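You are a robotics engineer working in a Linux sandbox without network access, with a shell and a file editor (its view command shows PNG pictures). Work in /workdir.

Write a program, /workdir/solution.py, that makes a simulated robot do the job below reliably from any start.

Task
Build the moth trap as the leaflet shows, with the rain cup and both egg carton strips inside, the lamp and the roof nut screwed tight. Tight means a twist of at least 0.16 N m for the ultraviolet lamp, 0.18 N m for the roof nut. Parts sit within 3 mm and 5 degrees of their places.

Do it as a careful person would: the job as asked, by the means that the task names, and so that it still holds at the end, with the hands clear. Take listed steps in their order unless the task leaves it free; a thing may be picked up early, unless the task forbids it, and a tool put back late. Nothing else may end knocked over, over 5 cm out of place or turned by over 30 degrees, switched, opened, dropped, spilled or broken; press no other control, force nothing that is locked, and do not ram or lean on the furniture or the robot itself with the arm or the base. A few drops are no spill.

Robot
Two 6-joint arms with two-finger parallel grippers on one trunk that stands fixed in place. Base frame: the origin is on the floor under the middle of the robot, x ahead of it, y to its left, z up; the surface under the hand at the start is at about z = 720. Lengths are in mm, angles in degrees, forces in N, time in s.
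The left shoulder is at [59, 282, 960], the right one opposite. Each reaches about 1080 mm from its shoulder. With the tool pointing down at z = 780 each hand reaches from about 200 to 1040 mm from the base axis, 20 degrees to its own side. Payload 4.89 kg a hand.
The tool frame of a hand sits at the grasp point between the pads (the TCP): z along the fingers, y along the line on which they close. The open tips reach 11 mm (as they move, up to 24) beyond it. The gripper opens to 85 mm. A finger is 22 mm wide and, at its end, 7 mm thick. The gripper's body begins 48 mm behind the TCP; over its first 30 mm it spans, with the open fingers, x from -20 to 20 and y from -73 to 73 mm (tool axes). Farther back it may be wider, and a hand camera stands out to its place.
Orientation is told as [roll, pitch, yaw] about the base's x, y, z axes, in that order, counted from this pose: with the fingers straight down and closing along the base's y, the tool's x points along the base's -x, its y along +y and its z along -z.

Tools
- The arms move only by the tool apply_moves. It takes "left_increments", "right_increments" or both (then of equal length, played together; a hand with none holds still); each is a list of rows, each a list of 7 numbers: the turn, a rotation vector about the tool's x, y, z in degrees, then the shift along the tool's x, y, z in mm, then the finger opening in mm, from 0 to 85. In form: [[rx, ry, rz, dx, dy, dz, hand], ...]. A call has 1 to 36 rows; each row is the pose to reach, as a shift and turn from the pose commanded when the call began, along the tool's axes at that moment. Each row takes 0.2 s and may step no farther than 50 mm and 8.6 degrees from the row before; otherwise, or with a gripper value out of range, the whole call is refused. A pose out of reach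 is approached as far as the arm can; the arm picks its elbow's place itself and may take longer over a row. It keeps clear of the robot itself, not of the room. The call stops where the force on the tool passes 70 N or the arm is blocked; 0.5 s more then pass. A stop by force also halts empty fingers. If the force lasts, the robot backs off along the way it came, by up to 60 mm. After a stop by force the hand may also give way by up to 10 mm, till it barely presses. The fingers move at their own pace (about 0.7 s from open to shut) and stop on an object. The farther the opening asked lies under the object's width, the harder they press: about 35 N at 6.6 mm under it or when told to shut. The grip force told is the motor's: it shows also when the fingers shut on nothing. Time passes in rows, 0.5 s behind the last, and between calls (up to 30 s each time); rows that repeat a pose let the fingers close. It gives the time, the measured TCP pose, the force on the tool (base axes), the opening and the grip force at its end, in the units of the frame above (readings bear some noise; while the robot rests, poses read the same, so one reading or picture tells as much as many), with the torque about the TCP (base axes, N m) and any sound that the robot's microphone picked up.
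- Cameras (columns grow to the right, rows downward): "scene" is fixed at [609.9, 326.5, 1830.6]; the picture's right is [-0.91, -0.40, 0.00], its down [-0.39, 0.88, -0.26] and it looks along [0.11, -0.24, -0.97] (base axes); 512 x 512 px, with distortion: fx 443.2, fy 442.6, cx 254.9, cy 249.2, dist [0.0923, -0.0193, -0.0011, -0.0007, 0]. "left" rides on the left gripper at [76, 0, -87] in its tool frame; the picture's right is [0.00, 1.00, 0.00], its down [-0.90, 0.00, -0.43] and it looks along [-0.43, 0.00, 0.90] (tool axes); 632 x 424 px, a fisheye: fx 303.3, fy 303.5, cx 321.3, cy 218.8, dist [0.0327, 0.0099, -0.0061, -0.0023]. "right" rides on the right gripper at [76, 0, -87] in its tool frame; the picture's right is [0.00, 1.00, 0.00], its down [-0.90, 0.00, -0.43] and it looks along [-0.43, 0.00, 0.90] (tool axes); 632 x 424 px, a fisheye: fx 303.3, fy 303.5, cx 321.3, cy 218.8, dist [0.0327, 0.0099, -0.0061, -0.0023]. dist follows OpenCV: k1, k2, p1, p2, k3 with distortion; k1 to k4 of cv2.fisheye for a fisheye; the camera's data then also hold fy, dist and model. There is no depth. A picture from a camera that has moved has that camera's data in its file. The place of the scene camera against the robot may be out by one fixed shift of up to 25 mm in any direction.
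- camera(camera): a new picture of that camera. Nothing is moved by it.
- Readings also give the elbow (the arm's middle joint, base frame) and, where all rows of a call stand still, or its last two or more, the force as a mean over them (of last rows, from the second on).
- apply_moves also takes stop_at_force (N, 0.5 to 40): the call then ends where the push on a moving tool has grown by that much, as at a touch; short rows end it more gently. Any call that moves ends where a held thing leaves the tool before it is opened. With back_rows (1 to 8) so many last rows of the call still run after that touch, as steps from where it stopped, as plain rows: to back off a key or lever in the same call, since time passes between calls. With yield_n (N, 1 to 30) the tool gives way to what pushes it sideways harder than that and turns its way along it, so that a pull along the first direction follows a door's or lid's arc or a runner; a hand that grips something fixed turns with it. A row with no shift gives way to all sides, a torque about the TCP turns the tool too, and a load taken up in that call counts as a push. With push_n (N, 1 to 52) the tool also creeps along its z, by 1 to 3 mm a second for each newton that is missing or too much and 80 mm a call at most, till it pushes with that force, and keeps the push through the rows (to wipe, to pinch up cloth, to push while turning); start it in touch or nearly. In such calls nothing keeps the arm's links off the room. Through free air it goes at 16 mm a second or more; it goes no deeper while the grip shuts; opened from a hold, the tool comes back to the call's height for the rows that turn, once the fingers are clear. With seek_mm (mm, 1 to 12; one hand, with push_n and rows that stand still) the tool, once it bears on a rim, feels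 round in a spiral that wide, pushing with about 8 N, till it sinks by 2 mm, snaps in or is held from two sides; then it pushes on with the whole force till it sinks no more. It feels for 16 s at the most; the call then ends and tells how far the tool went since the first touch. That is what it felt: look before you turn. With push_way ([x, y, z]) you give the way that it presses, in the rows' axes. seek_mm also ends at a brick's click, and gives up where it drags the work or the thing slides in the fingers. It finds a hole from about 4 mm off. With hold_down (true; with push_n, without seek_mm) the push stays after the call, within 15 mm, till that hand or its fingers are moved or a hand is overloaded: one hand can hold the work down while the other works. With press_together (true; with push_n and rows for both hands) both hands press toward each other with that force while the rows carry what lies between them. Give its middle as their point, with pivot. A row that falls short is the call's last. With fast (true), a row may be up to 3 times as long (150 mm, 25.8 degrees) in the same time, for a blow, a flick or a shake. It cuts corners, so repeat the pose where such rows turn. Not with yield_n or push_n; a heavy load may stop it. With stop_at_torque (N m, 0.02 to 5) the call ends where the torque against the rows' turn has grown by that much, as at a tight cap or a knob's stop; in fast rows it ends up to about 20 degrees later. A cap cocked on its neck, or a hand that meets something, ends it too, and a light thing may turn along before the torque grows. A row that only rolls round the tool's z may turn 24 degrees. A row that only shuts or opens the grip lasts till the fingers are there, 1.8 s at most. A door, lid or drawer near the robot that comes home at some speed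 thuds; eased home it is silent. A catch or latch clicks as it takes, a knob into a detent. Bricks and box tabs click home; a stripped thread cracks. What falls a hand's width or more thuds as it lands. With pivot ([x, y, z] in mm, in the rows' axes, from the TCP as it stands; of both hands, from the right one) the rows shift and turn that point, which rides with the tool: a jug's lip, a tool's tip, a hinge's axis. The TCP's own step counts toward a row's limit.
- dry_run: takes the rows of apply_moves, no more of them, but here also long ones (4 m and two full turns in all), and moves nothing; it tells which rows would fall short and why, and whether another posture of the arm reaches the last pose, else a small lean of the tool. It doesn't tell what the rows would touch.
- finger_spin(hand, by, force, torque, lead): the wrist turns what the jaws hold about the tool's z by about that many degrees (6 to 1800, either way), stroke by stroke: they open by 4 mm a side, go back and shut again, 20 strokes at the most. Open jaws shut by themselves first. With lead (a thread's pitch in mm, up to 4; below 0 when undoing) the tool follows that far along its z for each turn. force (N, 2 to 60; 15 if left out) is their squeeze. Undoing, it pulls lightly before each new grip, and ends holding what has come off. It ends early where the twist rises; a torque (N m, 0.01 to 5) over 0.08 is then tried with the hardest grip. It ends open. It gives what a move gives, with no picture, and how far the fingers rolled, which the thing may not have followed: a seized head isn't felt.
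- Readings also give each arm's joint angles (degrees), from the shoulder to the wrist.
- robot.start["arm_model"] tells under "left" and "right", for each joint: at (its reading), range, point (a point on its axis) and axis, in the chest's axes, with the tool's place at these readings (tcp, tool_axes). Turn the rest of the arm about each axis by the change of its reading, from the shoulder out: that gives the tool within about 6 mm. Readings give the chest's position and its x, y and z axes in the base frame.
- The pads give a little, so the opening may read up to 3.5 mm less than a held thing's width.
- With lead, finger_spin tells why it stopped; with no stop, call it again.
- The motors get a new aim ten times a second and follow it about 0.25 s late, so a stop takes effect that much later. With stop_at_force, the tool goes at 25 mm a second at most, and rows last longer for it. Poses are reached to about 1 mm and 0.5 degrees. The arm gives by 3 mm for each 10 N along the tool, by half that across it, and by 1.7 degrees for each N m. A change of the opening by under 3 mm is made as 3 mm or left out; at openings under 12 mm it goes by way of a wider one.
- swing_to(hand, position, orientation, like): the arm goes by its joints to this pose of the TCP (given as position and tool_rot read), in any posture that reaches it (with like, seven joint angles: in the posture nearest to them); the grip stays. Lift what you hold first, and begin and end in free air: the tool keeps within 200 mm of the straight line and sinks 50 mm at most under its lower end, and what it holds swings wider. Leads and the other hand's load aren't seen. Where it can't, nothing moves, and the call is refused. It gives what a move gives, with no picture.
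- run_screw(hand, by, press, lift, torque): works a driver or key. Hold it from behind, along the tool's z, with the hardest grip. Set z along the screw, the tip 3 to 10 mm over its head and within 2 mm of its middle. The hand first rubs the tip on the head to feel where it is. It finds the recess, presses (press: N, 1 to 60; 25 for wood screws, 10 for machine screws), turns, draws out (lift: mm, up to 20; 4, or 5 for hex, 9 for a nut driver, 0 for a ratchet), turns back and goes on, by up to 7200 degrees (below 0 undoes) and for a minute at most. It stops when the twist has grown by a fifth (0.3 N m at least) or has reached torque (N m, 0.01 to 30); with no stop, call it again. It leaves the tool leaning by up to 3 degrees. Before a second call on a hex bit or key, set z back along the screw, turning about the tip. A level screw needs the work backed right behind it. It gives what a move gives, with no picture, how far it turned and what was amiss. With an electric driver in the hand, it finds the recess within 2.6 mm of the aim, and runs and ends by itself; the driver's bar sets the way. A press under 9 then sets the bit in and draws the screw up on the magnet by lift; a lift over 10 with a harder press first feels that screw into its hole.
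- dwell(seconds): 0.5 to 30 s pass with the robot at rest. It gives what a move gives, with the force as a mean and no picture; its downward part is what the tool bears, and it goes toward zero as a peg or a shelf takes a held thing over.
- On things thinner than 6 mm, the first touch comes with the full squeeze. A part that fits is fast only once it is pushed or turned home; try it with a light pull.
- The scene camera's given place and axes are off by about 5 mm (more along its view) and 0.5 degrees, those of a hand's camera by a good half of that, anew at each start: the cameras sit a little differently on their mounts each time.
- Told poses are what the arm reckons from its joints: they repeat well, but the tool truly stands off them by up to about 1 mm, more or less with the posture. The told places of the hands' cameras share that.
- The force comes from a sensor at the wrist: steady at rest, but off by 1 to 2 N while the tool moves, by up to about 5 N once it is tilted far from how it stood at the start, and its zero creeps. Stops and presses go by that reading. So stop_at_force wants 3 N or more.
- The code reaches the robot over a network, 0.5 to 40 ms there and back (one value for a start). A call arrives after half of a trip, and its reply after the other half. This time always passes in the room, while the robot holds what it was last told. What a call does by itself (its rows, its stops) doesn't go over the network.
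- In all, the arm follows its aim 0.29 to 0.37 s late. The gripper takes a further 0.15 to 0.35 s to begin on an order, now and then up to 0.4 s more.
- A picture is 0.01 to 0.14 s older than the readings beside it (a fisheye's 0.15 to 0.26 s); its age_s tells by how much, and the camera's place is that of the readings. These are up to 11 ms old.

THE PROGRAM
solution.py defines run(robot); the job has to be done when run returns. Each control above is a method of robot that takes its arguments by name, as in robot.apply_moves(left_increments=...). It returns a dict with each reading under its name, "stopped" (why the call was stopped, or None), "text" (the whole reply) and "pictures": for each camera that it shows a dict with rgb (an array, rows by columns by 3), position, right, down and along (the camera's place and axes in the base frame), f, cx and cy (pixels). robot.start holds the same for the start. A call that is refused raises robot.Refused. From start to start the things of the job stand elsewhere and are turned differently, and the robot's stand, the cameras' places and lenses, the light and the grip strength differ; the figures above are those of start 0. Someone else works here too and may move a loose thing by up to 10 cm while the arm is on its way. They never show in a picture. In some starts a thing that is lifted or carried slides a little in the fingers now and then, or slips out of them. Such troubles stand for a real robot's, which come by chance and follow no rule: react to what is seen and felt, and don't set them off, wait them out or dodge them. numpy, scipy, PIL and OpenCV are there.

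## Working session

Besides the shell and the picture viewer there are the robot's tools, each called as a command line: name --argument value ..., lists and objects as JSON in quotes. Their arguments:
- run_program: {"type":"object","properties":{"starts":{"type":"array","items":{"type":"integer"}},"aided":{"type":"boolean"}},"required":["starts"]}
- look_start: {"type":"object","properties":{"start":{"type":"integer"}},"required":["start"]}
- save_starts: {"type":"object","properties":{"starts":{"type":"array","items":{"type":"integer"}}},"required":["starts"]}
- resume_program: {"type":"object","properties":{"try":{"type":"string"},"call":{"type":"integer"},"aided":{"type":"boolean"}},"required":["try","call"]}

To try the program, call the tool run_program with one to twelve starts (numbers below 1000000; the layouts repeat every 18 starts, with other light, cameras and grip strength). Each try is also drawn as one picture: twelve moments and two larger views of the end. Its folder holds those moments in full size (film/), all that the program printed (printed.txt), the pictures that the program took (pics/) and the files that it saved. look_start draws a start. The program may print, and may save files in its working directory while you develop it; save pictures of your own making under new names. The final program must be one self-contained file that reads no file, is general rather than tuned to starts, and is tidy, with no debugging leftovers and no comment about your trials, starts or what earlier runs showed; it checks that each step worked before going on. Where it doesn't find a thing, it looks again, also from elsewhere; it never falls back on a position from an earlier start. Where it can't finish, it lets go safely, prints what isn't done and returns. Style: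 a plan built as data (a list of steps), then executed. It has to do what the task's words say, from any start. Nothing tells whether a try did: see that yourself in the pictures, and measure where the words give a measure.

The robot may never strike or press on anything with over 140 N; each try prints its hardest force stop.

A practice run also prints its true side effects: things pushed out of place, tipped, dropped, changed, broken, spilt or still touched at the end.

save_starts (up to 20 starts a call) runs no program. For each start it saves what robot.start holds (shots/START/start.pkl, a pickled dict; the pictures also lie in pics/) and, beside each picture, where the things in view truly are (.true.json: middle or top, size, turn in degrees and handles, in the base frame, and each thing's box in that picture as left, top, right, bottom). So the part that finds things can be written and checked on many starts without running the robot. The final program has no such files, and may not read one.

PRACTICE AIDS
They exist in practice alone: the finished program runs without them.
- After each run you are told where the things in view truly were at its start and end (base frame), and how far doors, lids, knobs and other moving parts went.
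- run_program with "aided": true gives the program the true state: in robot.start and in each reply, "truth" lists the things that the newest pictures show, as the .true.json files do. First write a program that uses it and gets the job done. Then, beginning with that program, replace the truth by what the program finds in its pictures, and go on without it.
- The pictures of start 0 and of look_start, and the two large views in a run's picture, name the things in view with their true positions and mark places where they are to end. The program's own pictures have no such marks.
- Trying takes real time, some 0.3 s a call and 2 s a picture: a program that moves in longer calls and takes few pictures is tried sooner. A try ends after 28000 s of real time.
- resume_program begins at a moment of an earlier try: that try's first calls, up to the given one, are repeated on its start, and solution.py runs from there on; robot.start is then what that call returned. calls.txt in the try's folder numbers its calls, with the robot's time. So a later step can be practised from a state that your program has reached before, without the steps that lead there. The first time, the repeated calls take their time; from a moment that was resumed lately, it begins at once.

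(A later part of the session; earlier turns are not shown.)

```bash
cd /workdir && cat src/p1*.py src/p2*.py
```

```text
"""Builds the moth trap of the leaflet with two arms and their hand cameras.

The parts are found by colour and measured by fitting their edges in the pictures.  The
job is a list of steps (see make_plan); each step is checked, and tried again if it failed.
Lengths are in mm, angles in degrees, forces in N; poses are 4 x 4 matrices in the base frame.
"""
import math
import re
from dataclasses import dataclass, replace
from typing import Callable, Optional

import cv2
import numpy as np
from scipy.ndimage import binary_fill_holes, gaussian_filter1d
from scipy.spatial.transform import Rotation


class Trouble(Exception):
    """Something did not go as it should; the step may be tried again."""


class Lost(Trouble):
    """A part is not where it should be; it is marked to be looked for."""

    def __init__(self, part, words):
        super().__init__(f'the {part.shape.name} {words}')
        part.lost = True


# ---------------------------------------------------------------- poses

TOOL_DOWN = np.diag([-1.0, 1.0, -1.0, 1.0])


def shift(x=0.0, y=0.0, z=0.0):
    pose = np.eye(4)
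    pose[:3, 3] = x, y, z
    return pose


def turn(x=0.0, y=0.0, z=0.0):
    """The turn by a rotation vector."""
    pose = np.eye(4)
    pose[:3, :3] = Rotation.from_rotvec([x, y, z], degrees=True).as_matrix()
    return pose


def nudge(six):
    return shift(*six[:3]) @ turn(*six[3:])


def six_of(pose):
    return np.r_[pose[:3, 3], Rotation.from_matrix(pose[:3, :3]).as_rotvec(degrees=True)]


def inverse(pose):
    back = np.eye(4)
    back[:3, :3] = pose[:3, :3].T
    back[:3, 3] = -pose[:3, :3].T @ pose[:3, 3]
    return back


def carried(pose, points):
    return points @ pose[:3, :3].T + pose[:3, 3]


def upright(x, y, z, yaw):
    return shift(x, y, z) @ turn(z=yaw)


def tool_pose(x, y, z, yaw, lean=0.0):
    """Fingers down and the camera looking towards yaw; lean tips the fingers that way too."""
    return upright(x, y, z, yaw) @ turn(y=-lean) @ TOOL_DOWN


def yaw_of(pose):
    """Heading of a part's x axis or of a tool, read from the y axis."""
    return math.degrees(math.atan2(-pose[0, 1], pose[1, 1]))


def tilt_of(pose):
    return math.degrees(math.acos(min(1.0, abs(pose[2, 2]))))


def twist_and_tip(tool):
    """A tool's attitude as a turn about the vertical, and the rotation vector that then tips it."""
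    axis = np.cross([0, 0, -1], tool[:3, 2])
    tip = axis * tilt_of(tool) / max(1e-9, np.linalg.norm(axis))
    return yaw_of(turn(*-tip) @ tool), tip


def wrap(angle, period=360.0):
    return (angle + period / 2) % period - period / 2


def apart(a, b):
    """Level distance between two poses."""
    return math.hypot(*(a[:2, 3] - b[:2, 3]))


# ---------------------------------------------------------------- shapes of the parts

# An edge sample is a row: point, tangent, outward direction, cue.  A cue tells how the
# inside differs from the outside, as weights on log RGB of which any one may hold.
ANY, DARK, GREY, GREEN, YELLOW, RED, PURPLE = range(7)
_LIGHT, _COOL = np.full(3, 0.2), np.array([-1.0, 0.0, 1.0])
CUES = np.array([[_LIGHT, -_LIGHT, _COOL / 2, -_COOL / 2],
                 [-_LIGHT * 2] * 4,
                 [_COOL, _COOL, _LIGHT, _LIGHT],
                 [[-1, 1, 0]] * 4,
                 [[0.5, 0.5, -1]] * 4,
                 [[1, -1, 0]] * 4,
                 [[0, -1, 1]] * 4])


def segment(a, b, outward, cue, spacing=3.5):
    a, b = np.array(a, float), np.array(b, float)
    length = np.linalg.norm(b - a)
    count = max(2, round(length / spacing))
    along = (np.arange(count)[:, None] + 0.5) / count
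    return np.c_[a + along * (b - a), np.tile(np.r_[(b - a) / length, outward, cue], (count, 1))]


def circle(radius, z, cue):
    angle = np.linspace(0, 2 * np.pi, int(14 + 1.3 * radius), endpoint=False)
    c, s, zero = np.cos(angle), np.sin(angle), 0 * angle
    return np.c_[radius * c, radius * s, zero + z, -s, c, zero, c, s, zero, zero + cue]


def drum_sides(radius, z0, z1, eye, cue):
    """The two straight outlines of an upright cylinder."""
    distance = math.hypot(eye[0], eye[1])
    if distance < 1.6 * radius:
        return np.zeros((0, 10))
    middle, half = math.atan2(eye[1], eye[0]), math.acos(radius / distance)
    normals = [np.array([math.cos(a), math.sin(a), 0]) for a in (middle - half, middle + half)]
    return np.vstack([segment(radius * n + [0, 0, z0], radius * n + [0, 0, z1], n, cue, 2.5) for n in normals])


def drum_outline(radius, z0, z1, eye, cue):
    """The whole outline of an upright cylinder."""
    top, foot = circle(radius, z1, cue), circle(radius, z0, cue)
    facing = top[:, 6:8] @ eye[:2] > radius
    return np.vstack([top[facing != (eye[2] > z1)], foot[facing != (eye[2] < z0)],
                      drum_sides(radius, z0 + 1, z1 - 1, eye, cue) if z1 - z0 > 5 else top[:0]])


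def block_outline(box, eye, cue, trim):
    """The outline of a box (x0, x1, y0, y1, z0, z1), without the last bit at the corners."""
    span = np.reshape(box, (3, 2)).astype(float)
    facing = np.c_[eye < span[:, 0], eye > span[:, 1]]
    edges = [np.zeros((0, 10))]
    for axis, u, v in ((0, 1, 2), (1, 0, 2), (2, 0, 1)):
        for i, j in ((0, 0), (0, 1), (1, 0), (1, 1)):
            if facing[u, i] == facing[v, j] or span[axis, 1] - span[axis, 0] < 3 * trim:
                continue
            ends, outward = np.zeros((2, 3)), np.zeros(3)
            ends[:, axis], ends[:, u], ends[:, v] = span[axis] + [trim, -trim], span[u, i], span[v, j]
            outward[u], outward[v] = 2 * i - 1, 2 * j - 1
            edges.append(segment(*ends, outward, cue))
    return np.vstack(edges)


def repeated(edges_of, eye, angles):
    """The edges of one sector of a part, turned to each of the angles."""
    out = []
    for angle in angles:
        spin = turn(z=angle)[:3, :3]
        edges = np.vstack(edges_of(spin.T @ eye))
        out.append(np.c_[(edges[:, :9].reshape(-1, 3) @ spin.T).reshape(-1, 9), edges[:, 9]])
    return np.vstack(out)


def tub_edges(eye):
    return block_outline((-89.6, 89.6, -89.6, 89.6, 0, 74), eye, GREEN, 7)


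def fence_edges(eye):
    def half(_):
        long_sides = [segment((s * 16, y, 8), (s * 52, y, 8), (0, 1, 0), ANY) for s in (-1, 1) for y in (29.5, 70.5)]
        return long_sides + [segment((s * 57.5, 35, 8), (s * 57.5, 65, 8), (s, 0, 0), ANY) for s in (-1, 1)]
    return repeated(half, eye, (0, 180))


def lid_edges(eye):
    def quarter(e):
        edges = []
        for s in (-1, 1):
            edges.append(segment((78.7, s * 9, 30.3), (78.7, s * 75, 30.3), (-1, 0, 0), DARK, 4.5))
            if e[0] < 88:
                edges.append(segment((91, s * 9, 30.3), (91, s * 87, 30.3), (1, 0, 0), DARK, 6))
            if s * e[1] < 5:
                edges.append(segment((32, s * 5.4, 45), (70, s * 5.4, 45), (0, s, 0), DARK))
            elif s * e[1] > 9:
                edges.append(segment((32, s * 5.4, 21.3), (55, s * 5.4, 21.3), (0, s, 0), DARK))
        return edges
    hub = circle(16, 56, DARK)
    return np.vstack([repeated(quarter, eye, (0, 90, 180, 270)), hub[hub[:, 6:8] @ eye[:2] < 16],
                      circle(6.9, 56, DARK)])


def strip_edges(eye):
    def half(e):
        edges = [segment((-50, 17.8, 10.3), (50, 17.8, 10.3), (0, 1, 0), ANY, 5)] if e[1] > 18 else [np.zeros((0, 10))]
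        for x in (-36, 0, 36):
            if e[1] < 8:
                edges.append(segment((x - 7, 8.5, 38.5), (x + 7, 8.5, 38.5), (0, 1, 1), ANY, 2))
            if e[0] < x + 28:
                edges.append(segment((x + 8.8, -7, 38.5), (x + 8.8, 7, 38.5), (1, 0, 1), ANY, 2.5))
            for s in (-1, 1):
                if e[1] > 15 and s * x <= 0:
                    top, neck, foot = [(x + s * u, v, z) for u, v, z in ((9, 8.8, 37), (11.5, 11.5, 24.4), (16.8, 16.7, 10.3))]
                    edges += [segment(top, neck, (s, 0, 0), ANY), segment(neck, foot, (s, 0, 0), ANY)]
        return edges
    return np.vstack([block_outline((-55, 55, -17.8, 17.8, 0, 10.3), eye, GREY, 3.5), repeated(half, eye, (0, 180))])


def cup_edges(eye):
    foot = drum_sides(11.9, 2, 15, eye, YELLOW) if eye[2] > 70 else np.vstack([drum_outline(11.9, 0, 17, eye, YELLOW), circle(3.5, 0, DARK)])
    return np.vstack([drum_outline(17.9, 18, 34, eye, YELLOW), circle(14, 34, DARK), foot])


def nut_edges(eye):
    return np.vstack([drum_outline(13.8, 6, 16, eye, RED), circle(3.2, 16, DARK)])


def roof_edges(eye):
    return np.vstack([drum_outline(80, 0, 3, eye, GREY), circle(17, 20, ANY), drum_sides(17, 6, 18, eye, ANY),
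                      circle(3.2, 20, DARK)])


def lamp_edges(eye):
    return np.vstack([drum_sides(12.2, 30, 76, eye, PURPLE), circle(13.9, 92, ANY), circle(13.9, 78.5, ANY),
                      drum_sides(13.9, 80, 91, eye, ANY), circle(12.2, 27.7, ANY), drum_sides(13.9, 14, 26, eye, ANY),
                      drum_sides(2.8, 96, 119, eye, ANY)])


def vane_edges(eye):
    edges = block_outline((-28.5, 28.5, -1.55, 1.55, 0, 96), eye, GREY, 4)
    edges[edges[:, 5] != 0, 9] = ANY        # its faces may lie in shade
    return edges


def row_edges(eye):
    """The four vanes as they stand in their rack."""
    return np.vstack([vane_edges(eye - [0, y, 0]) + np.r_[0, y, np.zeros(8)] for y in RACK_SLOTS])


def rack_edges(_):
    """The slots and the socket in the rack's top."""
    edges = [circle(7, 24, DARK) + np.r_[0, RACK_SOCKET, np.zeros(8)]]
    for y, s in [(y, s) for y in RACK_SLOTS for s in (-1, 1)]:
        edges += [segment((-26, y + s * 1.9, 24), (26, y + s * 1.9, 24), (0, s, 0), DARK),
                  segment((s * 29.7, y - 1, 24), (s * 29.7, y + 1, 24), (s, 0, 0), DARK, 0.7)]
    return np.vstack(edges)


def pad_edges(_):
    """The pads of the open gripper, in the tool frame."""
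    edges = []
    for s in (-1, 1):
        edges += [segment((-10.7, s * 42.55, -20), (-10.7, s * 42.55, 2), (-1, 0, 0), DARK, 1.8),
                  segment((-7, s * 42.55, 10.08), (8, s * 42.55, 10.08), (0, 0, 1), DARK, 1.4),
                  segment((11, s * 43, 6.85), (11, s * 48, 6.85), (0, 0, 1), ANY, 0.6),
                  segment((11, s * 49.17, -3), (11, s * 49.17, 5.5), (0, s, 0), ANY, 1.2),
                  segment((11, s * 44.13, -25), (11, s * 44.13, 5), (0, -s, 0), ANY, 2.6),
                  segment((11, s * 44.3, -27.12), (11, s * 48.3, -27.12), (0, 0, -1), ANY, 0.7)]
    return np.vstack(edges)


@dataclass
class Grip:
    """How a kind of part is held."""
    width: float                # of the part between the pads
    opening: float              # of the fingers before and after
    squeeze: float              # how far under the width they are sent
    tips: float                 # height of the finger tips on the part
    yaws: tuple = tuple(range(0, 360, 15))
    offsets: tuple = (0,)       # of the fingers from the part's middle, along the line on which they close


@dataclass(eq=False)
class Shape:
    """A kind of part.  Its frame lies in the middle of its foot, with z up."""
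    name: str
    edges: Callable             # gives its edge samples, as seen from a point
    solids: list                # boxes (x0, x1, y0, y1, z0, z1) and cylinders (radius, z0, z1)
    half: tuple = (0, 0)        # half its length and width; one number: its radius
    height: float = 0
    period: float = 0           # the turn after which it looks the same; 0: round
    colour: str = 'grey'
    levels: tuple = ()          # heights at which that colour fills its outline
    stands: float = 0           # how far over the table its foot is at first
    grip: Optional[Grip] = None
    coloured: tuple = ()        # the solids that have the colour, if not all have
    deck: float = 0             # the height of a flat top that other parts can stand on
    proof: float = 0.55         # the share of its edges that a picture must show


def mirrored(*boxes):
    return [b for x0, x1, y0, y1, z0, z1 in boxes for b in (
        (x0, x1, y0, y1, z0, z1), (-x1, -x0, y0, y1, z0, z1), (y0, y1, x0, x1, z0, z1), (y0, y1, -x1, -x0, z0, z1))]


TUB = Shape('tub', tub_edges, mirrored((86, 89, -89, 89, 0, 73.5)), (90, 90), 74, 90, 'green', (4, 72), 0,
            Grip(4, 26, 4, 46, (0, 90, 180, 270), (-88, 88)))
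LID = Shape('funnel lid', lid_edges,
            [(15.6, 21, 55.6), (-84, 84, -84, 84, 12, 13)] + mirrored((20, 85, -5, 5, 22, 44.6), (80, 90.4, -90.4, 90.4, 27.5, 29.8)),
            (91, 91), 56, 90, 'grey', (28,), 0, Grip(32, 52, 8, 46, (0, 90, 180, 270)))
STRIP = Shape('egg carton strip', strip_edges,
              [(-54, 54, -17, 17, 0.5, 7.5)] + [(x - w, x + w, -w, w, 0, z) for x in (-36, 0, 36) for w, z in ((7.8, 38), (10.5, 24), (12, 14))],
              (55, 18), 40, 180, 'grey', (8,), 0, Grip(22.3, 26, 22.3, 30, (90, 270)), proof=0.46)
CUP = Shape('rain cup', cup_edges, [(11.3, 0.5, 19), (17.3, 18.5, 33.5)], (18,), 34, 0, 'yellow', (20, 33), 0, Grip(36, 52, 3, 16))
NUT = Shape('roof nut', nut_edges, [(13.3, 6.5, 15.5)], (14,), 16, 0, 'red', (7, 15), 0, Grip(28, 46, 8, 4.5))
ROOF = Shape('rain roof', roof_edges, [(79.4, 0.3, 2.6), (16.5, 2, 19.6)], (80,), 20, 0, 'grey', (2,), 0,
             Grip(34, 54, 7, 5), deck=3)
LAMP = Shape('ultraviolet lamp', lamp_edges, [(6, 0.5, 13), (13.4, 12.5, 27.3), (11.7, 27, 79), (13.4, 79, 91.6), (2.3, 91, 122)],
             (14,), 122, 0, 'purple', (36, 62), 12, Grip(28, 42, 8, 70), ((12, 28, 78),))
VANE = Shape('vane', vane_edges, [(-28, 28, -1.2, 1.2, 0, 95.5)], (28.5, 1.5), 96, 180, 'grey', (26, 88), 6,
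             Grip(3, 22, 3, 58, (0, 180)), proof=0.6)
RACK_SLOTS, RACK_SOCKET = (-36, 6, 48, 90), -88       # where the vanes and the lamp stand along the rack
RACK = Shape('vane rack', rack_edges, [(-35, 35, -109, 109, 0, 23)], (36, 110), 24, 360, deck=24, proof=0.4)
BY_ITS_EDGES = Grip(57, 66, 8, 58, (90, 270))         # how a fallen vane is held
END_FOR_END = shift(z=VANE.height) @ turn(x=180)       # a vane is the same either way up
ROW = Shape('row of vanes', row_edges, [(-28, 28, y - 1.2, y + 1.2, 0, 95.5) for y in RACK_SLOTS])
FENCES = Shape('fences', fence_edges, TUB.solids)
PADS = Shape('finger pads', pad_edges, [])


@dataclass(eq=False)
class Part:
    shape: Shape
    pose: np.ndarray
    fitted: bool = False        # it sits in its place in the trap
    lost: bool = False          # it has to be looked for
    fallen: bool = False        # it does not stand upright on the table or in its rack
    origin: np.ndarray = None   # where it was taken from

    @property
    def top(self):
        return self.pose[2, 3] + self.shape.height

    @property
    def bottom(self):
        return carried(self.pose, corners(self.shape.solids))[:, 2].min() - 0.4

    @property
    def middle(self):
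        return (self.pose @ shift(z=self.shape.height / 2))[:3, 3]

    @property
    def grip(self):
        return BY_ITS_EDGES if self.fallen and self.shape is VANE else self.shape.grip


def level_distance(half, points):
    """How far points lie outside a rectangle or circle about the origin; below 0 inside."""
< truncated lines 358-644 >
...    step = -np.linalg.solve(information, slopes.T @ (weight * misses) + offset / prior ** 2)
    return step


@dataclass
class Fit:
    shape: Shape
    pose: np.ndarray
    expected: int               # edge samples in view
    count: int                  # those of them that were found where they belong

    @property
    def support(self):
        return self.count / max(1, self.expected)

    @property
    def good(self):
        return self.support > self.shape.proof and self.count >= 16

    @property
    def score(self):
        return self.support * math.sqrt(self.count)


def fit(views, shape, guess, freedom=STANDING, span=8, others=()):
    """The pose near the guess at which the part's edges lie on those in the pictures."""
    offset = np.zeros(6)
    for width in [w for w in (24, 16, 12, 8, 8, 5, 5, 3.5) if w <= span] + [2.5, 2.5]:
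        matches = [match(view, shape, guess @ nudge(offset), width, others) for view in views]
        terms = [m.slopes(lambda d, m=m: inverse(m.view.pose) @ guess @ nudge(offset + d)) for m in matches]
        misses, slopes = np.concatenate([t[0] for t in terms]), np.vstack([t[1] for t in terms])
        step = robust_step(misses, slopes, width / 2, freedom, offset)
        offset = offset + step
    count = int((np.abs(misses + slopes @ step) < 1.0).sum())
    return Fit(shape, guess @ nudge(offset), sum(m.expected for m in matches), count)


def outline_mask(shape, yaw, margin, size):
    """The part's outline from above, widened by a margin, on a map of size by size pixels."""
    x, y = (np.indices((size, size)) - size // 2) * CELL
    return (level_distance(shape.half, np.dstack([x, y]) @ turn(z=yaw)[:2, :2]) <= margin).astype(np.float32)


def candidates(views, shape, z, area, count, others):
    """Upright poses with the foot at z where the colours suggest such a part, best first."""
    x, y = np.arange(area[0] + CELL / 2, area[1], CELL), np.arange(area[2] + CELL / 2, area[3], CELL)
    weights, filled = 0, 0
    for view in views:
        seen, coloured = np.min([view.from_above(z + level, area, shape.colour) for level in shape.levels], axis=0)
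        eye = view.pose[:3, 3]
        weight = ((1 + ((x[:, None] - eye[0]) ** 2 + (y - eye[1]) ** 2) / (eye[2] - z) ** 2) ** -2).astype(np.float32)
        weights, filled = weights + weight * seen, filled + weight * coloured
    filled = filled / np.maximum(weights, 1e-9)
    empty = (weights > 0) - filled
    size = 2 * int((np.linalg.norm(shape.half) + 24) / CELL) + 1
    yaws = np.arange(0, shape.period, 6.0) if shape.period else [0.0]
    scores = []
    for yaw in yaws:
        core = outline_mask(shape, yaw, 1.0, size)
        ring = outline_mask(shape, yaw, 18, size) - outline_mask(shape, yaw, 6, size)
        inside, around = [cv2.filter2D(m, -1, k / k.sum(), borderType=cv2.BORDER_CONSTANT)
                          for m, k in ((filled, core), (empty, ring))]
        scores.append(inside * around ** 3)
    best, which = np.max(scores, 0), np.argmax(scores, 0)
    for other in others:
        if not other.fitted or (other.shape is TUB and z < other.pose[2, 3] + 15):
            best[np.hypot(x[:, None] - other.pose[0, 3], y - other.pose[1, 3]) < max(min(other.shape.half), 16) + 6] = 0
    poses = []
    while len(poses) < count and best.max() > 0.06:
        i, j = np.unravel_index(best.argmax(), best.shape)
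        poses.append(upright(x[i], y[j], z, yaws[which[i, j]]))
        best[np.hypot(x[:, None] - x[i], y - y[j]) < max(22, 0.8 * max(shape.half))] = 0
    return poses


def share_in_view(view, shape, pose):
    return view.shows(carried(pose, shape.edges(carried(inverse(pose), view.pose[:3, 3]))[:, :3])).mean()


def best_views(views, shape, pose, count):
    """Those views that show the part whole and from near."""
    return sorted(views, key=lambda v: -share_in_view(v, shape, pose) ** 2 / np.linalg.norm((v.pose - pose)[:3, 3]))[:count]


def detect(views, shape, z, area=FIELD, count=1, others=()):
    """Fits of up to count such parts that stand with their feet at z, best first."""
    fits = []
    for guess in candidates(views, shape, z, area, 2 * count + 2, others):
        chosen = best_views(views, shape, guess, 3)
        tries = [fit(chosen, shape, guess @ shift(*offset), STANDING, 8, others) for offset in ((0, 0), (-7, 0), (7, 0), (0, -7), (0, 7))]
        found = max(tries, key=lambda f: f.support)
        if found.good and apart(found.pose, guess) < 18 and max(share_in_view(v, shape, guess) for v in chosen) > 0.6:
            fits.append(found)
    kept = [other for other in others if other.shape is shape]
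    known = len(kept)
    for found in sorted(fits, key=lambda f: -f.score):
        if all(level_distance(shape.half, (inverse(k.pose) @ found.pose)[:3, 3]) > 10 for k in kept):
            kept.append(found)
    return kept[known:known + count]


class Backdrop:
    """A picture cast onto the table's level: 1 where it shows an unknown thing of a part's colour,
    -1 where it shows something else, and 0 where it cannot tell."""
    CELL = 1.25

    def __init__(self, view, shape, table, area, others, bare):
        seen, coloured = view.from_above(table, area, shape.colour, self.CELL)
        self.eye, self.corner = view.pose[:3, 3], np.array([area[0], area[2], table]) + [self.CELL / 2, self.CELL / 2, 0]
        cells = np.indices(seen[::2, ::2].shape).reshape(2, -1).T * 2 * self.CELL
        points = self.corner + np.c_[cells, np.zeros(len(cells))]
        known = np.any([hidden(self.eye, points, o.pose, grown(o.shape.solids, 2)) for o in others], axis=0)
        plain = ~known & (bare(points) | (shape.colour != 'grey'))
        plain = cv2.resize(plain.reshape(seen[::2, ::2].shape).astype(np.float32), seen.shape[::-1])
        self.map = coloured * (plain if shape.colour == 'grey' else 1) - (seen - coloured) * plain

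    def spots(self, size, count):
        """Places on the table where the picture shows most of such a thing, each with how much."""
        heat = cv2.GaussianBlur(self.map.clip(0, 1), (0, 0), size / self.CELL)
        for _ in range(count):
            i, j = np.unravel_index(heat.argmax(), heat.shape)
            yield heat[i, j], self.corner + [i * self.CELL, j * self.CELL, 0]
            cv2.circle(heat, (int(j), int(i)), int(3 * size / self.CELL), 0, -1)

    def cast(self, points, z):
        """Where the lines of sight through the points meet this level."""
        return self.eye + (points - self.eye) * ((self.eye[2] - z) / (self.eye[2] - points[..., 2:]))

    def covered(self, points):
        """The sum of the map over the outline of these points."""
        cells = (self.cast(points, self.corner[2]) - self.corner)[:, :2] / self.CELL
        low = np.maximum(cells.min(0).astype(int), 0)
        patch = self.map[low[0]:max(0, int(cells[:, 0].max()) + 2), low[1]:max(0, int(cells[:, 1].max()) + 2)]
        if not patch.size:
            return 0.0
        outline = cv2.convexHull((16 * (cells - low)[:, ::-1]).astype(np.int32))
        return float((patch * cv2.fillConvexPoly(np.zeros(patch.shape, np.uint8), outline, 1, cv2.LINE_4, 4)).sum())


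def poses_by_outline(backdrops, shape, table):
    """Poses, in any attitude, in which the part's outline covers what the backdrops show, best first."""
    random = np.random.default_rng(0)
    hull = corners(shape.coloured or shape.solids)
    middle = (hull.max(0) + hull.min(0)) / 2
    hull, whole = hull - middle, corners(shape.solids) - middle

    def rated(pose):
        pose[2, 3] += max(0, table - carried(pose, whole)[:, 2].min())
        return sum(backdrop.covered(carried(pose, hull)) for backdrop in backdrops), pose

    size = np.ptp(hull, axis=0).mean() / 3
    spots = sorted([(*spot, backdrop) for backdrop in backdrops for spot in backdrop.spots(size, 2)], key=lambda s: -s[0])
    results = []
    for _, spot, backdrop in [spot for spot in spots if spot[0] > 0.12][:4]:
        tries = []
        for attitude in Rotation.random(250, random).as_matrix():
            pose, z = np.eye(4), table - (whole @ attitude[2]).min() + max(0, random.uniform(-60, 60))
            pose[:3, :3], pose[:3, 3] = attitude, backdrop.cast(spot, z)
            tries.append(rated(pose))
        for best in sorted(tries, key=lambda t: -t[0])[:4]:
            for spread in np.geomspace(1, 0.1, 260):
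                change = random.normal(size=6) * spread * [size, size, size, 25, 25, 25] * (random.random(6) < 0.5)
                best = max(best, rated(best[1] @ nudge(change)), key=lambda t: t[0])
            results.append(best)
    return [pose @ shift(*-middle) for _, pose in sorted(results, key=lambda t: -t[0])]


def detect_fallen(views, shape, table, area, others, bare):
    """Fits of a part that may lie in any attitude; bare tells which points are over the table."""
    if shape is VANE:
        return detect_vanes(views, table, others, bare)
    backdrops = [Backdrop(view, shape, table, area, others, bare) for view in views]
    hull = corners(shape.coloured or shape.solids)
    middle = (hull.max(0) + hull.min(0)) / 2
    turns = {STRIP: [turn(x=angle) for angle in range(0, 360, 90)],
             LID: [turn(x=flip) @ turn(z=spin) for flip in (0, 180) for spin in range(0, 90, 15)]}.get(shape, [turn(), turn(x=180)])
    least = 0.25 * np.prod(np.sort(np.ptp(hull, axis=0))[1:]) / Backdrop.CELL ** 2
    fits = []
    for guess in [pose @ shift(*middle) @ t @ shift(*-middle) for pose in poses_by_outline(backdrops, shape, table)[:8] for t in turns]:
        if guess[2, 2] > 0 or shape is not LID:
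            rough = fit(views, shape, guess, 2 * LOOSE, 8, others)
            if rough.support > 0.3 and sum(b.covered(carried(rough.pose, hull)) for b in backdrops) > least * len(views):
                fits.append(fit(views, shape, rough.pose, LOOSE, 5, others))
    return [f for f in fits if f.good and f.count > 60 and Part(shape, f.pose).bottom > table - 6 and bare(Part(shape, f.pose).middle)]


def poses_by_face(views):
    """Poses in which a vane's face would show as one of the even patches in the views."""
    face = np.array([[-1, 0, 0], [1, 0, 0], [1, 0, 1], [-1, 0, 1]]) * [VANE.half[0], 0, VANE.height]
    for view in views:
        for quad in [np.roll(quad, first, axis=0) for quad in view.even_patches() for first in (0, 1)]:
            _, spins, places, misses = cv2.solvePnPGeneric(face, quad, np.eye(3), None, flags=cv2.SOLVEPNP_IPPE)
            for spin, place, miss in zip(spins, places, misses):
                if miss * view.focal[0] < 5:
                    yield view.pose @ nudge(np.r_[place[:, 0], np.degrees(spin[:, 0])])


def detect_vanes(views, table, others, bare):
    """Fits of a vane that may lie in any attitude."""
    def possible(pose, leeway):
        vane, face = Part(VANE, pose), carried(pose, lattice((-28, 28), (0, 0), (0, 96), spacing=12))
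        borne = vane.bottom < table + leeway or room_around(face - [0, 0, leeway], others) < leeway
        return (borne and vane.bottom > table - leeway and bare(vane.middle)
                and all(np.linalg.norm(vane.middle - other.middle) > 14 for other in others if other.shape is VANE))
    rough = [fit(views, VANE, guess, 2 * LOOSE, 12, others) for guess in poses_by_face(views) if possible(guess, 25)]
    fits = [fit(views, VANE, found.pose, LOOSE, 5, others) for found in rough if found.support > 0.45]
    return [found for found in fits if found.support > 0.78 and found.count > 120 and possible(found.pose, 4)]


def learn_table_colour(views):
    """The commonest warm tone at the table's level is the table's."""
    x, y = np.meshgrid(np.arange(620, 1050, 8.0), np.arange(-450, 550, 8.0))
    points = np.c_[x.ravel(), y.ravel(), np.full(x.size, TABLE_GUESS)]
    tones = []
    for view in views:
        u, v = view.project(points)[view.shows(points)].round().astype(int).T
        tones.append(view.tones()[v, u])
    tones = np.vstack(tones)
    tone = np.median(tones[tones[:, 0] > np.percentile(tones[:, 0], 35)], axis=0)
    views[0].lens.table_colour = np.median(tones[np.abs(tones[:, 0] - tone[0]) < 0.06], axis=0)


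def find_pads(views):
    """A first measure of how one hand's camera sits, from where it shows the open finger pads."""
    lens, prior = views[0].lens, MOUNTING * [1, 1, 1, 0.1, 0.1, 0.1]
    tries = []
    for start in ((0, 0, 0), (0, -4, 0), (0, 4, 0), (-4, 0, 0), (4, 0, 0), (0, 0, -6), (0, 0, 6)):
        lens.error = np.r_[start, 0, 0, 0].astype(float)
        for width in (16, 12, 8, 5, 3.5, 2.5):
            terms = [match(view, PADS, view.tool, width).slopes(
                lambda d, view=view: inverse(view.told @ nudge(lens.error + d)) @ view.tool) for view in views]
            misses, slopes = np.concatenate([t[0] for t in terms]), np.vstack([t[1] for t in terms])
            lens.error = lens.error + robust_step(misses, slopes, width / 2, prior, lens.error)
        tries.append(((np.abs(misses) < 0.7).sum(), lens.error))
    lens.error = max(tries, key=lambda t: t[0])[1]


def calibrate(views, parts, table):
    """Works out how one hand's camera sits, from its finger pads and from parts that it saw from
    several sides.  Gives the height of the table."""
    lens = views[0].lens
    feet = [upright(*p.pose[:2, 3], table + p.shape.stands, yaw_of(p.pose)) for p in parts]
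    prior = np.r_[MOUNTING, np.tile(POSTURE, len(views)), np.tile(STANDING, len(parts)), 3]
    state = np.zeros(len(prior))
    blocks = state[:-1].reshape(-1, 6)      # the camera, each view's posture, each part; then the table
    blocks[0] = lens.error
    for width in (5, 3.5, 2.5, 2, 2):
        rows = []
        for i, view in enumerate(views, 1):
            pads = match(view, PADS, view.tool, width)
            miss, slope = pads.slopes(lambda d: inverse(view.told @ nudge(blocks[0] + d)) @ view.tool)
            rows.append(np.c_[miss, np.ones(len(miss)), slope, np.zeros((len(miss), len(state) - 6))])
            for j, (part, foot) in enumerate(zip(parts, feet), 1 + len(views)):
                def seen(camera=0.0, posture=0.0, place=0.0):
                    eye = view.tool @ nudge(blocks[i] + posture) @ inverse(view.tool) @ view.told @ nudge(blocks[0] + camera)
                    return inverse(eye) @ shift(z=state[-1]) @ foot @ nudge(blocks[j] + place)
                pairs = match(view, part.shape, view.pose @ seen(), width, [p for p in parts if p is not part])
                if len(pairs.points) >= 12:
                    slope = np.zeros((len(pairs.points), len(blocks), 6))
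                    for k, name in ((0, 'camera'), (i, 'posture'), (j, 'place')):
                        miss, slope[:, k] = pairs.slopes(lambda d: seen(**{name: d}))
                    rows.append(np.c_[miss, np.full(len(miss), 0.3), slope.reshape(len(miss), -1), slope[:, j, 2]])
        rows = np.vstack(rows)
        state += robust_step(rows[:, 0], rows[:, 2:], width / 2, prior, state, rows[:, 1])
        lens.error = blocks[0].copy()
    return table + state[-1]
```

```bash
cd /workdir && sed -n 355,452p src/p1*.py; sed -n 1,195p src/p2*.py
```

```text
def level_distance(half, points):
    """How far points lie outside a rectangle or circle about the origin; below 0 inside."""
    if len(half) == 1:
        return np.hypot(points[..., 0], points[..., 1]) - half[0]
    beyond = np.abs(points[..., :2]) - half
    return np.linalg.norm(np.maximum(beyond, 0), axis=-1) + np.minimum(beyond.max(-1), 0)


def lattice(*spans, spacing):
    axes = [np.linspace(low, high, 1 + math.ceil((high - low) / spacing)) for low, high in spans]
    return np.stack(np.meshgrid(*axes, indexing='ij'), -1).reshape(-1, len(spans))


def corners(solids):
    """Points whose hull is that of the solids."""
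    return np.vstack([lattice(*np.reshape(solid, (3, 2)), spacing=999) if len(solid) == 6 else
                      np.vstack([circle(solid[0], z, ANY)[::2, :3] for z in solid[1:]]) for solid in solids])


def grown(solids, margin):
    return [np.add(solid, margin * np.array([-1, 1] * 3 if len(solid) == 6 else [1, -1, 1])) for solid in solids]


def footprint(half, pose):
    """Points that cover a rectangle or circle about this pose."""
    length, width = half[0], half[-1]
    points = lattice((-length, length), (-width, width), (0, 0), spacing=12)
    if len(half) == 1:
        points *= (length / np.maximum(np.linalg.norm(points, axis=1), length))[:, None]
    return carried(pose, points)


def room_around(points, parts):
    """The least level distance by which points that come down from above miss these parts."""
    room = 100.0
    for part in parts:
        local = carried(inverse(part.pose), points)
        for solid in part.shape.solids:
            low = local[local[:, 2] < solid[-1] + 4]
            if len(low):
                span = np.reshape(solid[:4], (2, 2)) if len(solid) == 6 else np.array([[-solid[0], solid[0]]])
                room = min(room, level_distance(np.diff(span)[:, 0] / 2, low[:, :2] - span.mean(1)).min())
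    return room


def tip_reach(gap):
    """How far the finger tips reach beyond the TCP at this opening."""
    sine = 0.649 - (85 - gap) / 114.3
    return 10.5 + 57.15 * (math.sqrt(1 - sine * sine) - 0.761)


def gripper_solids(gap):
    half, tip = gap / 2, tip_reach(gap)
    solids = [(-22, 22, -78, 78, -120, -45)]
    for x, inner, outer, z0, z1 in ((12, half - 1, half + 13, tip - 40, tip + 1), (20, half - 6, 78, -60, tip - 36)):
        solids += [(-x, x, inner, outer, z0, z1), (-x, x, -outer, -inner, z0, z1)]
    return solids


def finger_tips(gap):
    """Points on the ends of the fingers, in the tool frame."""
    tips = lattice((-11, 11), (gap / 2, gap / 2 + 8), (tip_reach(gap), tip_reach(gap)), spacing=6)
    return np.vstack([tips, tips * [1, -1, 1]])


def gripper_points(gap):
    """Points on the fingers, knuckles, body, camera and wrist, in the tool frame."""
    half = gap / 2
    links = np.vstack([lattice((-11, 11), (half + 14, half + 14), (-10, -10), spacing=8),
                       lattice((-20, 20), (half, half + 32), (-20, -20), spacing=10)])
    wrist = [circle(48 + 12 * (z < -180), z, ANY)[::4, :3] for z in range(-90, -300, -25)]
    return np.vstack([finger_tips(gap), links, links * [1, -1, 1], lattice((-20, 20), (-73, 73), (-48, -48), spacing=14),
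                      lattice((-48, 104), (-46, 46), (-66, -66), spacing=14), *wrist])


def hidden(eye, points, pose, solids):
    """Which of the points these solids hide from the eye."""
    back = inverse(pose)
    eye = carried(back, eye)
    way = carried(back, points) - eye
    way[np.abs(way) < 1e-9] = 1e-9
    end = 1 - 0.6 / np.linalg.norm(way, axis=1)
    covered = np.zeros(len(points), bool)
    for solid in solids:
        if len(solid) == 6:
            t0, t1 = (np.array(solid[0::2]) - eye) / way, (np.array(solid[1::2]) - eye) / way
            enter, leave = np.minimum(t0, t1).max(1), np.maximum(t0, t1).min(1)
        else:
            radius, z0, z1 = solid
            a, b = (way[:, :2] ** 2).sum(1), way[:, :2] @ eye[:2]
            root = np.sqrt(np.maximum(b * b - a * (eye[:2] @ eye[:2] - radius ** 2), 0))
            t0, t1 = (z0 - eye[2]) / way[:, 2], (z1 - eye[2]) / way[:, 2]
            enter = np.maximum((-b - root) / a, np.minimum(t0, t1))
            leave = np.minimum((-b + root) / a, np.maximum(t0, t1))
        covered |= (enter < leave) & (leave > 0) & (enter < end)
    return covered


# ---------------------------------------------------------------- seeing

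TABLE_GUESS = 720.0
FIELD = (450, 1200, -700, 800)      # the stretch of the base frame that is searched: x0, x1, y0, y1
CELL = 2.5                          # mm a pixel in the maps of the table
# How far a pose may deviate in a fit: along x, y and z, and about them.
MOUNTING = np.array([3, 3, 3, 0.25, 0.25, 0.25])        # a camera from its told place
POSTURE = np.array([0.3, 0.3, 0.3, 0.03, 0.03, 0.03])   # a tool from its told pose
STANDING = np.array([30, 30, 0.1, 0.05, 0.05, 30])      # a part on a known level
UPRIGHT = np.array([30, 30, 0.6, 0.02, 0.02, 30])       # one that is seen from two sides, which tell its level
SLID = np.array([0.02, 0.02, 8, 0.02, 0.02, 0.02])      # one that may have slid down between the pads
NEAR = np.array([1, 1, 0.1, 0.05, 0.05, 1])             # one that should be where it was
LOOSE = np.array([6, 6, 6, 6, 6, 6.0])                  # one that may sit askew


class Lens:
    """What is known about a hand's camera: how it truly sits, and how the table looks in it."""

    def __init__(self):
        self.error = np.zeros(6)
        self.table_colour = None
        self.mounts = []

    @property
    def mount(self):
        """The told pose of the camera in the tool frame, as a mean over all pictures."""
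        return self.mounts[0] @ nudge(np.mean([six_of(inverse(self.mounts[0]) @ m) for m in self.mounts], axis=0))


def four_corners(hull):
    """Those four points of a convex polygon that keep most of its area."""
    while len(hull) > 4:
        before, after = np.roll(hull, 1, axis=0) - hull, np.roll(hull, -1, axis=0) - hull
        hull = np.delete(hull, np.abs(before[:, 0] * after[:, 1] - before[:, 1] * after[:, 0]).argmin(), axis=0)
    return hull


class View:
    """A picture from a hand's camera."""

    def __init__(self, picture, lens, tool, gap):
        self.rgb = np.asarray(picture['rgb'], np.float32)
        self.focal = np.array([picture['f'], picture['fy']])
        self.centre = np.array([picture['cx'], picture['cy']])
        self.dist, self.lens, self.gap = picture['dist'], lens, gap
        told = shift(*picture['position'])
        told[:3, :3] = Rotation.from_matrix(np.c_[picture['right'], picture['down'], picture['along']]).as_matrix()
        lens.mounts.append(inverse(tool) @ told)
        self.tool = tool @ nudge(six_of(inverse(tool) @ told @ inverse(lens.mount)) / 2)
        self.told = self.tool @ lens.mount
        self.held = None            # the part that the hand held, as it was then
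        self._classes = None

    @property
    def pose(self):
        return self.told @ nudge(self.lens.error)

    def pixels(self, local):
        """Where points, given in the camera's frame, lie in the picture."""
        radius = np.hypot(local[:, 0], local[:, 1]) + 1e-12
        angle = np.arctan2(radius, local[:, 2])
        bent = angle * np.polyval(np.r_[self.dist[::-1], 1], np.minimum(angle, 1.3) ** 2)
        return local[:, :2] * (bent / radius)[:, None] * self.focal + self.centre

    def project(self, points):
        return self.pixels(carried(inverse(self.pose), points))

    def shows(self, points, gripper=True):
        """Which points lie in the picture, clear of the gripper and its load."""
        uv = self.project(points)
        inside = (uv > 6).all(1) & (uv < np.array(self.rgb.shape[1::-1]) - 7).all(1)
        inside &= np.linalg.norm((uv - self.centre) / self.focal, axis=1) < 1.05
        if gripper:
            inside &= ~hidden(self.pose[:3, 3], points, self.tool, gripper_solids(self.gap))
        if self.held:
            inside &= ~hidden(self.pose[:3, 3], points, self.held.pose, self.held.shape.solids)
        return inside

    def tones(self):
        """Warmth and greenness of each pixel."""
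        log = np.log(cv2.GaussianBlur(self.rgb, (0, 0), 1.0) + 4)
        return np.dstack([log[..., 0] - log[..., 2], log[..., 1] - (log[..., 0] + log[..., 2]) / 2])

    def colour(self, name):
        """A mask of the pixels that have this colour, judged against the table's."""
        if self._classes is None:
            warm, green = np.moveaxis(self.tones() - self.lens.table_colour, 2, 0)
            self._classes = {
                'wood': (np.abs(warm) < 0.14) & (np.abs(green) < 0.06),
                'grey': (warm < -0.11) & (np.abs(green + 0.03) < 0.08),
                'green': (warm < -0.1) & (green > 0.07),
                'yellow': (warm > 0.3) & (green > 0.1),
                'red': (warm > 0.1) & (green < -0.16),
                'purple': (warm < -0.2) & (green < -0.16)}
        return self._classes[name].astype(np.float32)

    def from_above(self, z, area, colour, cell=CELL):
        """Two maps of the level z (rows along x, columns along y): what is in view, and what has the colour."""
        step = 4 * cell
        x, y = np.arange(area[0] + step / 2, area[1], step), np.arange(area[2] + step / 2, area[3], step)
        points = np.c_[np.repeat(x, len(y)), np.tile(y, len(x)), np.full(len(x) * len(y), z)]
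        coarse = np.c_[self.project(points), self.shows(points)].reshape(len(x), len(y), 3).astype(np.float32)
        u, v, seen = cv2.split(cv2.resize(coarse, None, fx=4, fy=4, interpolation=cv2.INTER_LINEAR))
        seen = (seen > 0.9).astype(np.float32)
        return seen, seen * cv2.remap(self.colour(colour), u, v, cv2.INTER_LINEAR)

    def even_patches(self):
        """The corners, as x / z and y / z in the camera's frame, of four-cornered patches of even shade."""
        log = np.log(cv2.GaussianBlur(self.rgb, (0, 0), 1.4) + 12)
        slope = np.linalg.norm(np.dstack(np.gradient(log, axis=(0, 1))), axis=2)
        matrix = np.r_[np.c_[np.diag(self.focal), self.centre], [[0, 0, 1]]]
        for limit in (0.012, 0.02, 0.035, 0.06):
            even = cv2.morphologyEx(np.uint8(slope < limit), cv2.MORPH_OPEN, np.ones((5, 5), np.uint8))
            for contour in cv2.findContours(even, cv2.RETR_LIST, cv2.CHAIN_APPROX_NONE)[0]:
                if 300 < -cv2.contourArea(contour, True) < 40000:
                    outline = cv2.fisheye.undistortPoints(np.float32(contour), matrix, np.array(self.dist))
                    quad = four_corners(cv2.convexHull(outline)[:, 0])
                    area = cv2.contourArea(outline)
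                    if len(quad) == 4 and 0.8 < area / cv2.contourArea(quad) < 1.25:
                        area += 2.5 * cv2.arcLength(quad, True) / self.focal[0]     # the edges are blurred into it
                        yield quad.mean(0) + (quad - quad.mean(0)) * math.sqrt(area / cv2.contourArea(quad))

    def edges_near(self, edges, pose, span):
        """For each edge sample: the best picture edge within span pixels, its normal and its strength."""
        points = carried(pose, edges[:, :3])
        uv = self.project(points)
        tangent = self.project(points + 0.1 * edges[:, 3:6] @ pose[:3, :3].T) - uv
        tangent /= np.linalg.norm(tangent, axis=1, keepdims=True) + 1e-12
        normal = np.c_[-tangent[:, 1], tangent[:, 0]]
        outward = self.project(points + 0.1 * edges[:, 6:9] @ pose[:3, :3].T) - uv
        normal *= np.where((outward * normal).sum(1) < 0, -1, 1)[:, None]
        steps = np.arange(-span - 3, span + 3.01, 0.5)
        profile = 0
        for side in (-1.5, -0.5, 0.5, 1.5):
            at = (uv[:, None] + steps[None, :, None] * normal[:, None] + side * tangent[:, None]).astype(np.float32)
            profile = profile + cv2.remap(self.rgb, at[..., 0], at[..., 1], cv2.INTER_LINEAR) / 4
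        slope = np.linalg.norm(gaussian_filter1d(profile, 1.4, axis=1, order=1), axis=2)
        log_slope = gaussian_filter1d(np.log(profile + 12), 1.4, axis=1, order=1)
        strength = np.einsum('nsc,nkc->nsk', -log_slope, CUES[edges[:, 9].astype(int)]).max(2)
        peak = (slope >= np.roll(slope, 1, 1)) & (slope >= np.roll(slope, -1, 1)) & (np.abs(steps) <= span)
        strength = np.where(peak, strength, 0)
        rows = np.arange(len(edges))
        best = (np.sqrt(np.maximum(strength, 0)) * np.exp(-0.7 * (steps / span) ** 2)).argmax(1).clip(1, len(steps) - 2)
        before, top, after = slope[rows, best - 1], slope[rows, best], slope[rows, best + 1]
        offset = steps[best] + (0.25 * (before - after) / np.minimum(before - 2 * top + after, -1e-6)).clip(-0.3, 0.3)
        return uv + offset[:, None] * normal, normal, strength[rows, best]


@dataclass
class Match:
    """The edge samples of one part that were paired with edges in one picture."""
    view: View
    points: np.ndarray
    found: np.ndarray
    normals: np.ndarray
    expected: int

    def misses(self, pose):
        """Pixels by which the samples miss their edges, for this pose of the part in the camera's frame."""
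        return ((self.view.pixels(carried(pose, self.points)) - self.found) * self.normals).sum(1)

    def slopes(self, pose_at):
        """Misses, and how they change with the six numbers that pose_at takes."""
        base = self.misses(pose_at(np.zeros(6)))
        return base, np.stack([(self.misses(pose_at(0.01 * e)) - base) / 0.01 for e in np.eye(6)], 1)


def match(view, shape, pose, span, others=()):
    """Pairs the edges of a part, as far as they are in view, with those in the picture."""
    eye = view.pose[:3, 3]
    edges = shape.edges(carried(inverse(pose), eye))
    points = carried(pose, edges[:, :3])
    seen = view.shows(points, shape is not PADS) & ~hidden(eye, points, pose, shape.solids)
    for other in others:
        if seen.any():
            seen &= ~hidden(eye, points, other.pose, other.shape.solids)
    edges = edges[seen]
    if not len(edges):
        return Match(view, edges[:, :3], edges[:, :2], edges[:, :2], 0)
    found, normals, strength = view.edges_near(edges, pose, span)
    clear = strength > 0.006
    return Match(view, edges[clear, :3], found[clear], normals[clear], len(edges))


def robust_step(misses, slopes, scale, prior, offset, trust=1.0):
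    """One Gauss-Newton step that discounts outliers."""
    step = np.zeros(len(prior))
    for _ in range(6):
        weight = trust / (1 + ((misses + slopes @ step) / scale) ** 2) ** 2
        information = slopes.T @ (slopes * weight[:, None]) + np.diag(prior ** -2.0)
        step = -np.linalg.solve(information, slopes.T @ (weight * misses) + offset / prior ** 2)
    return step
```

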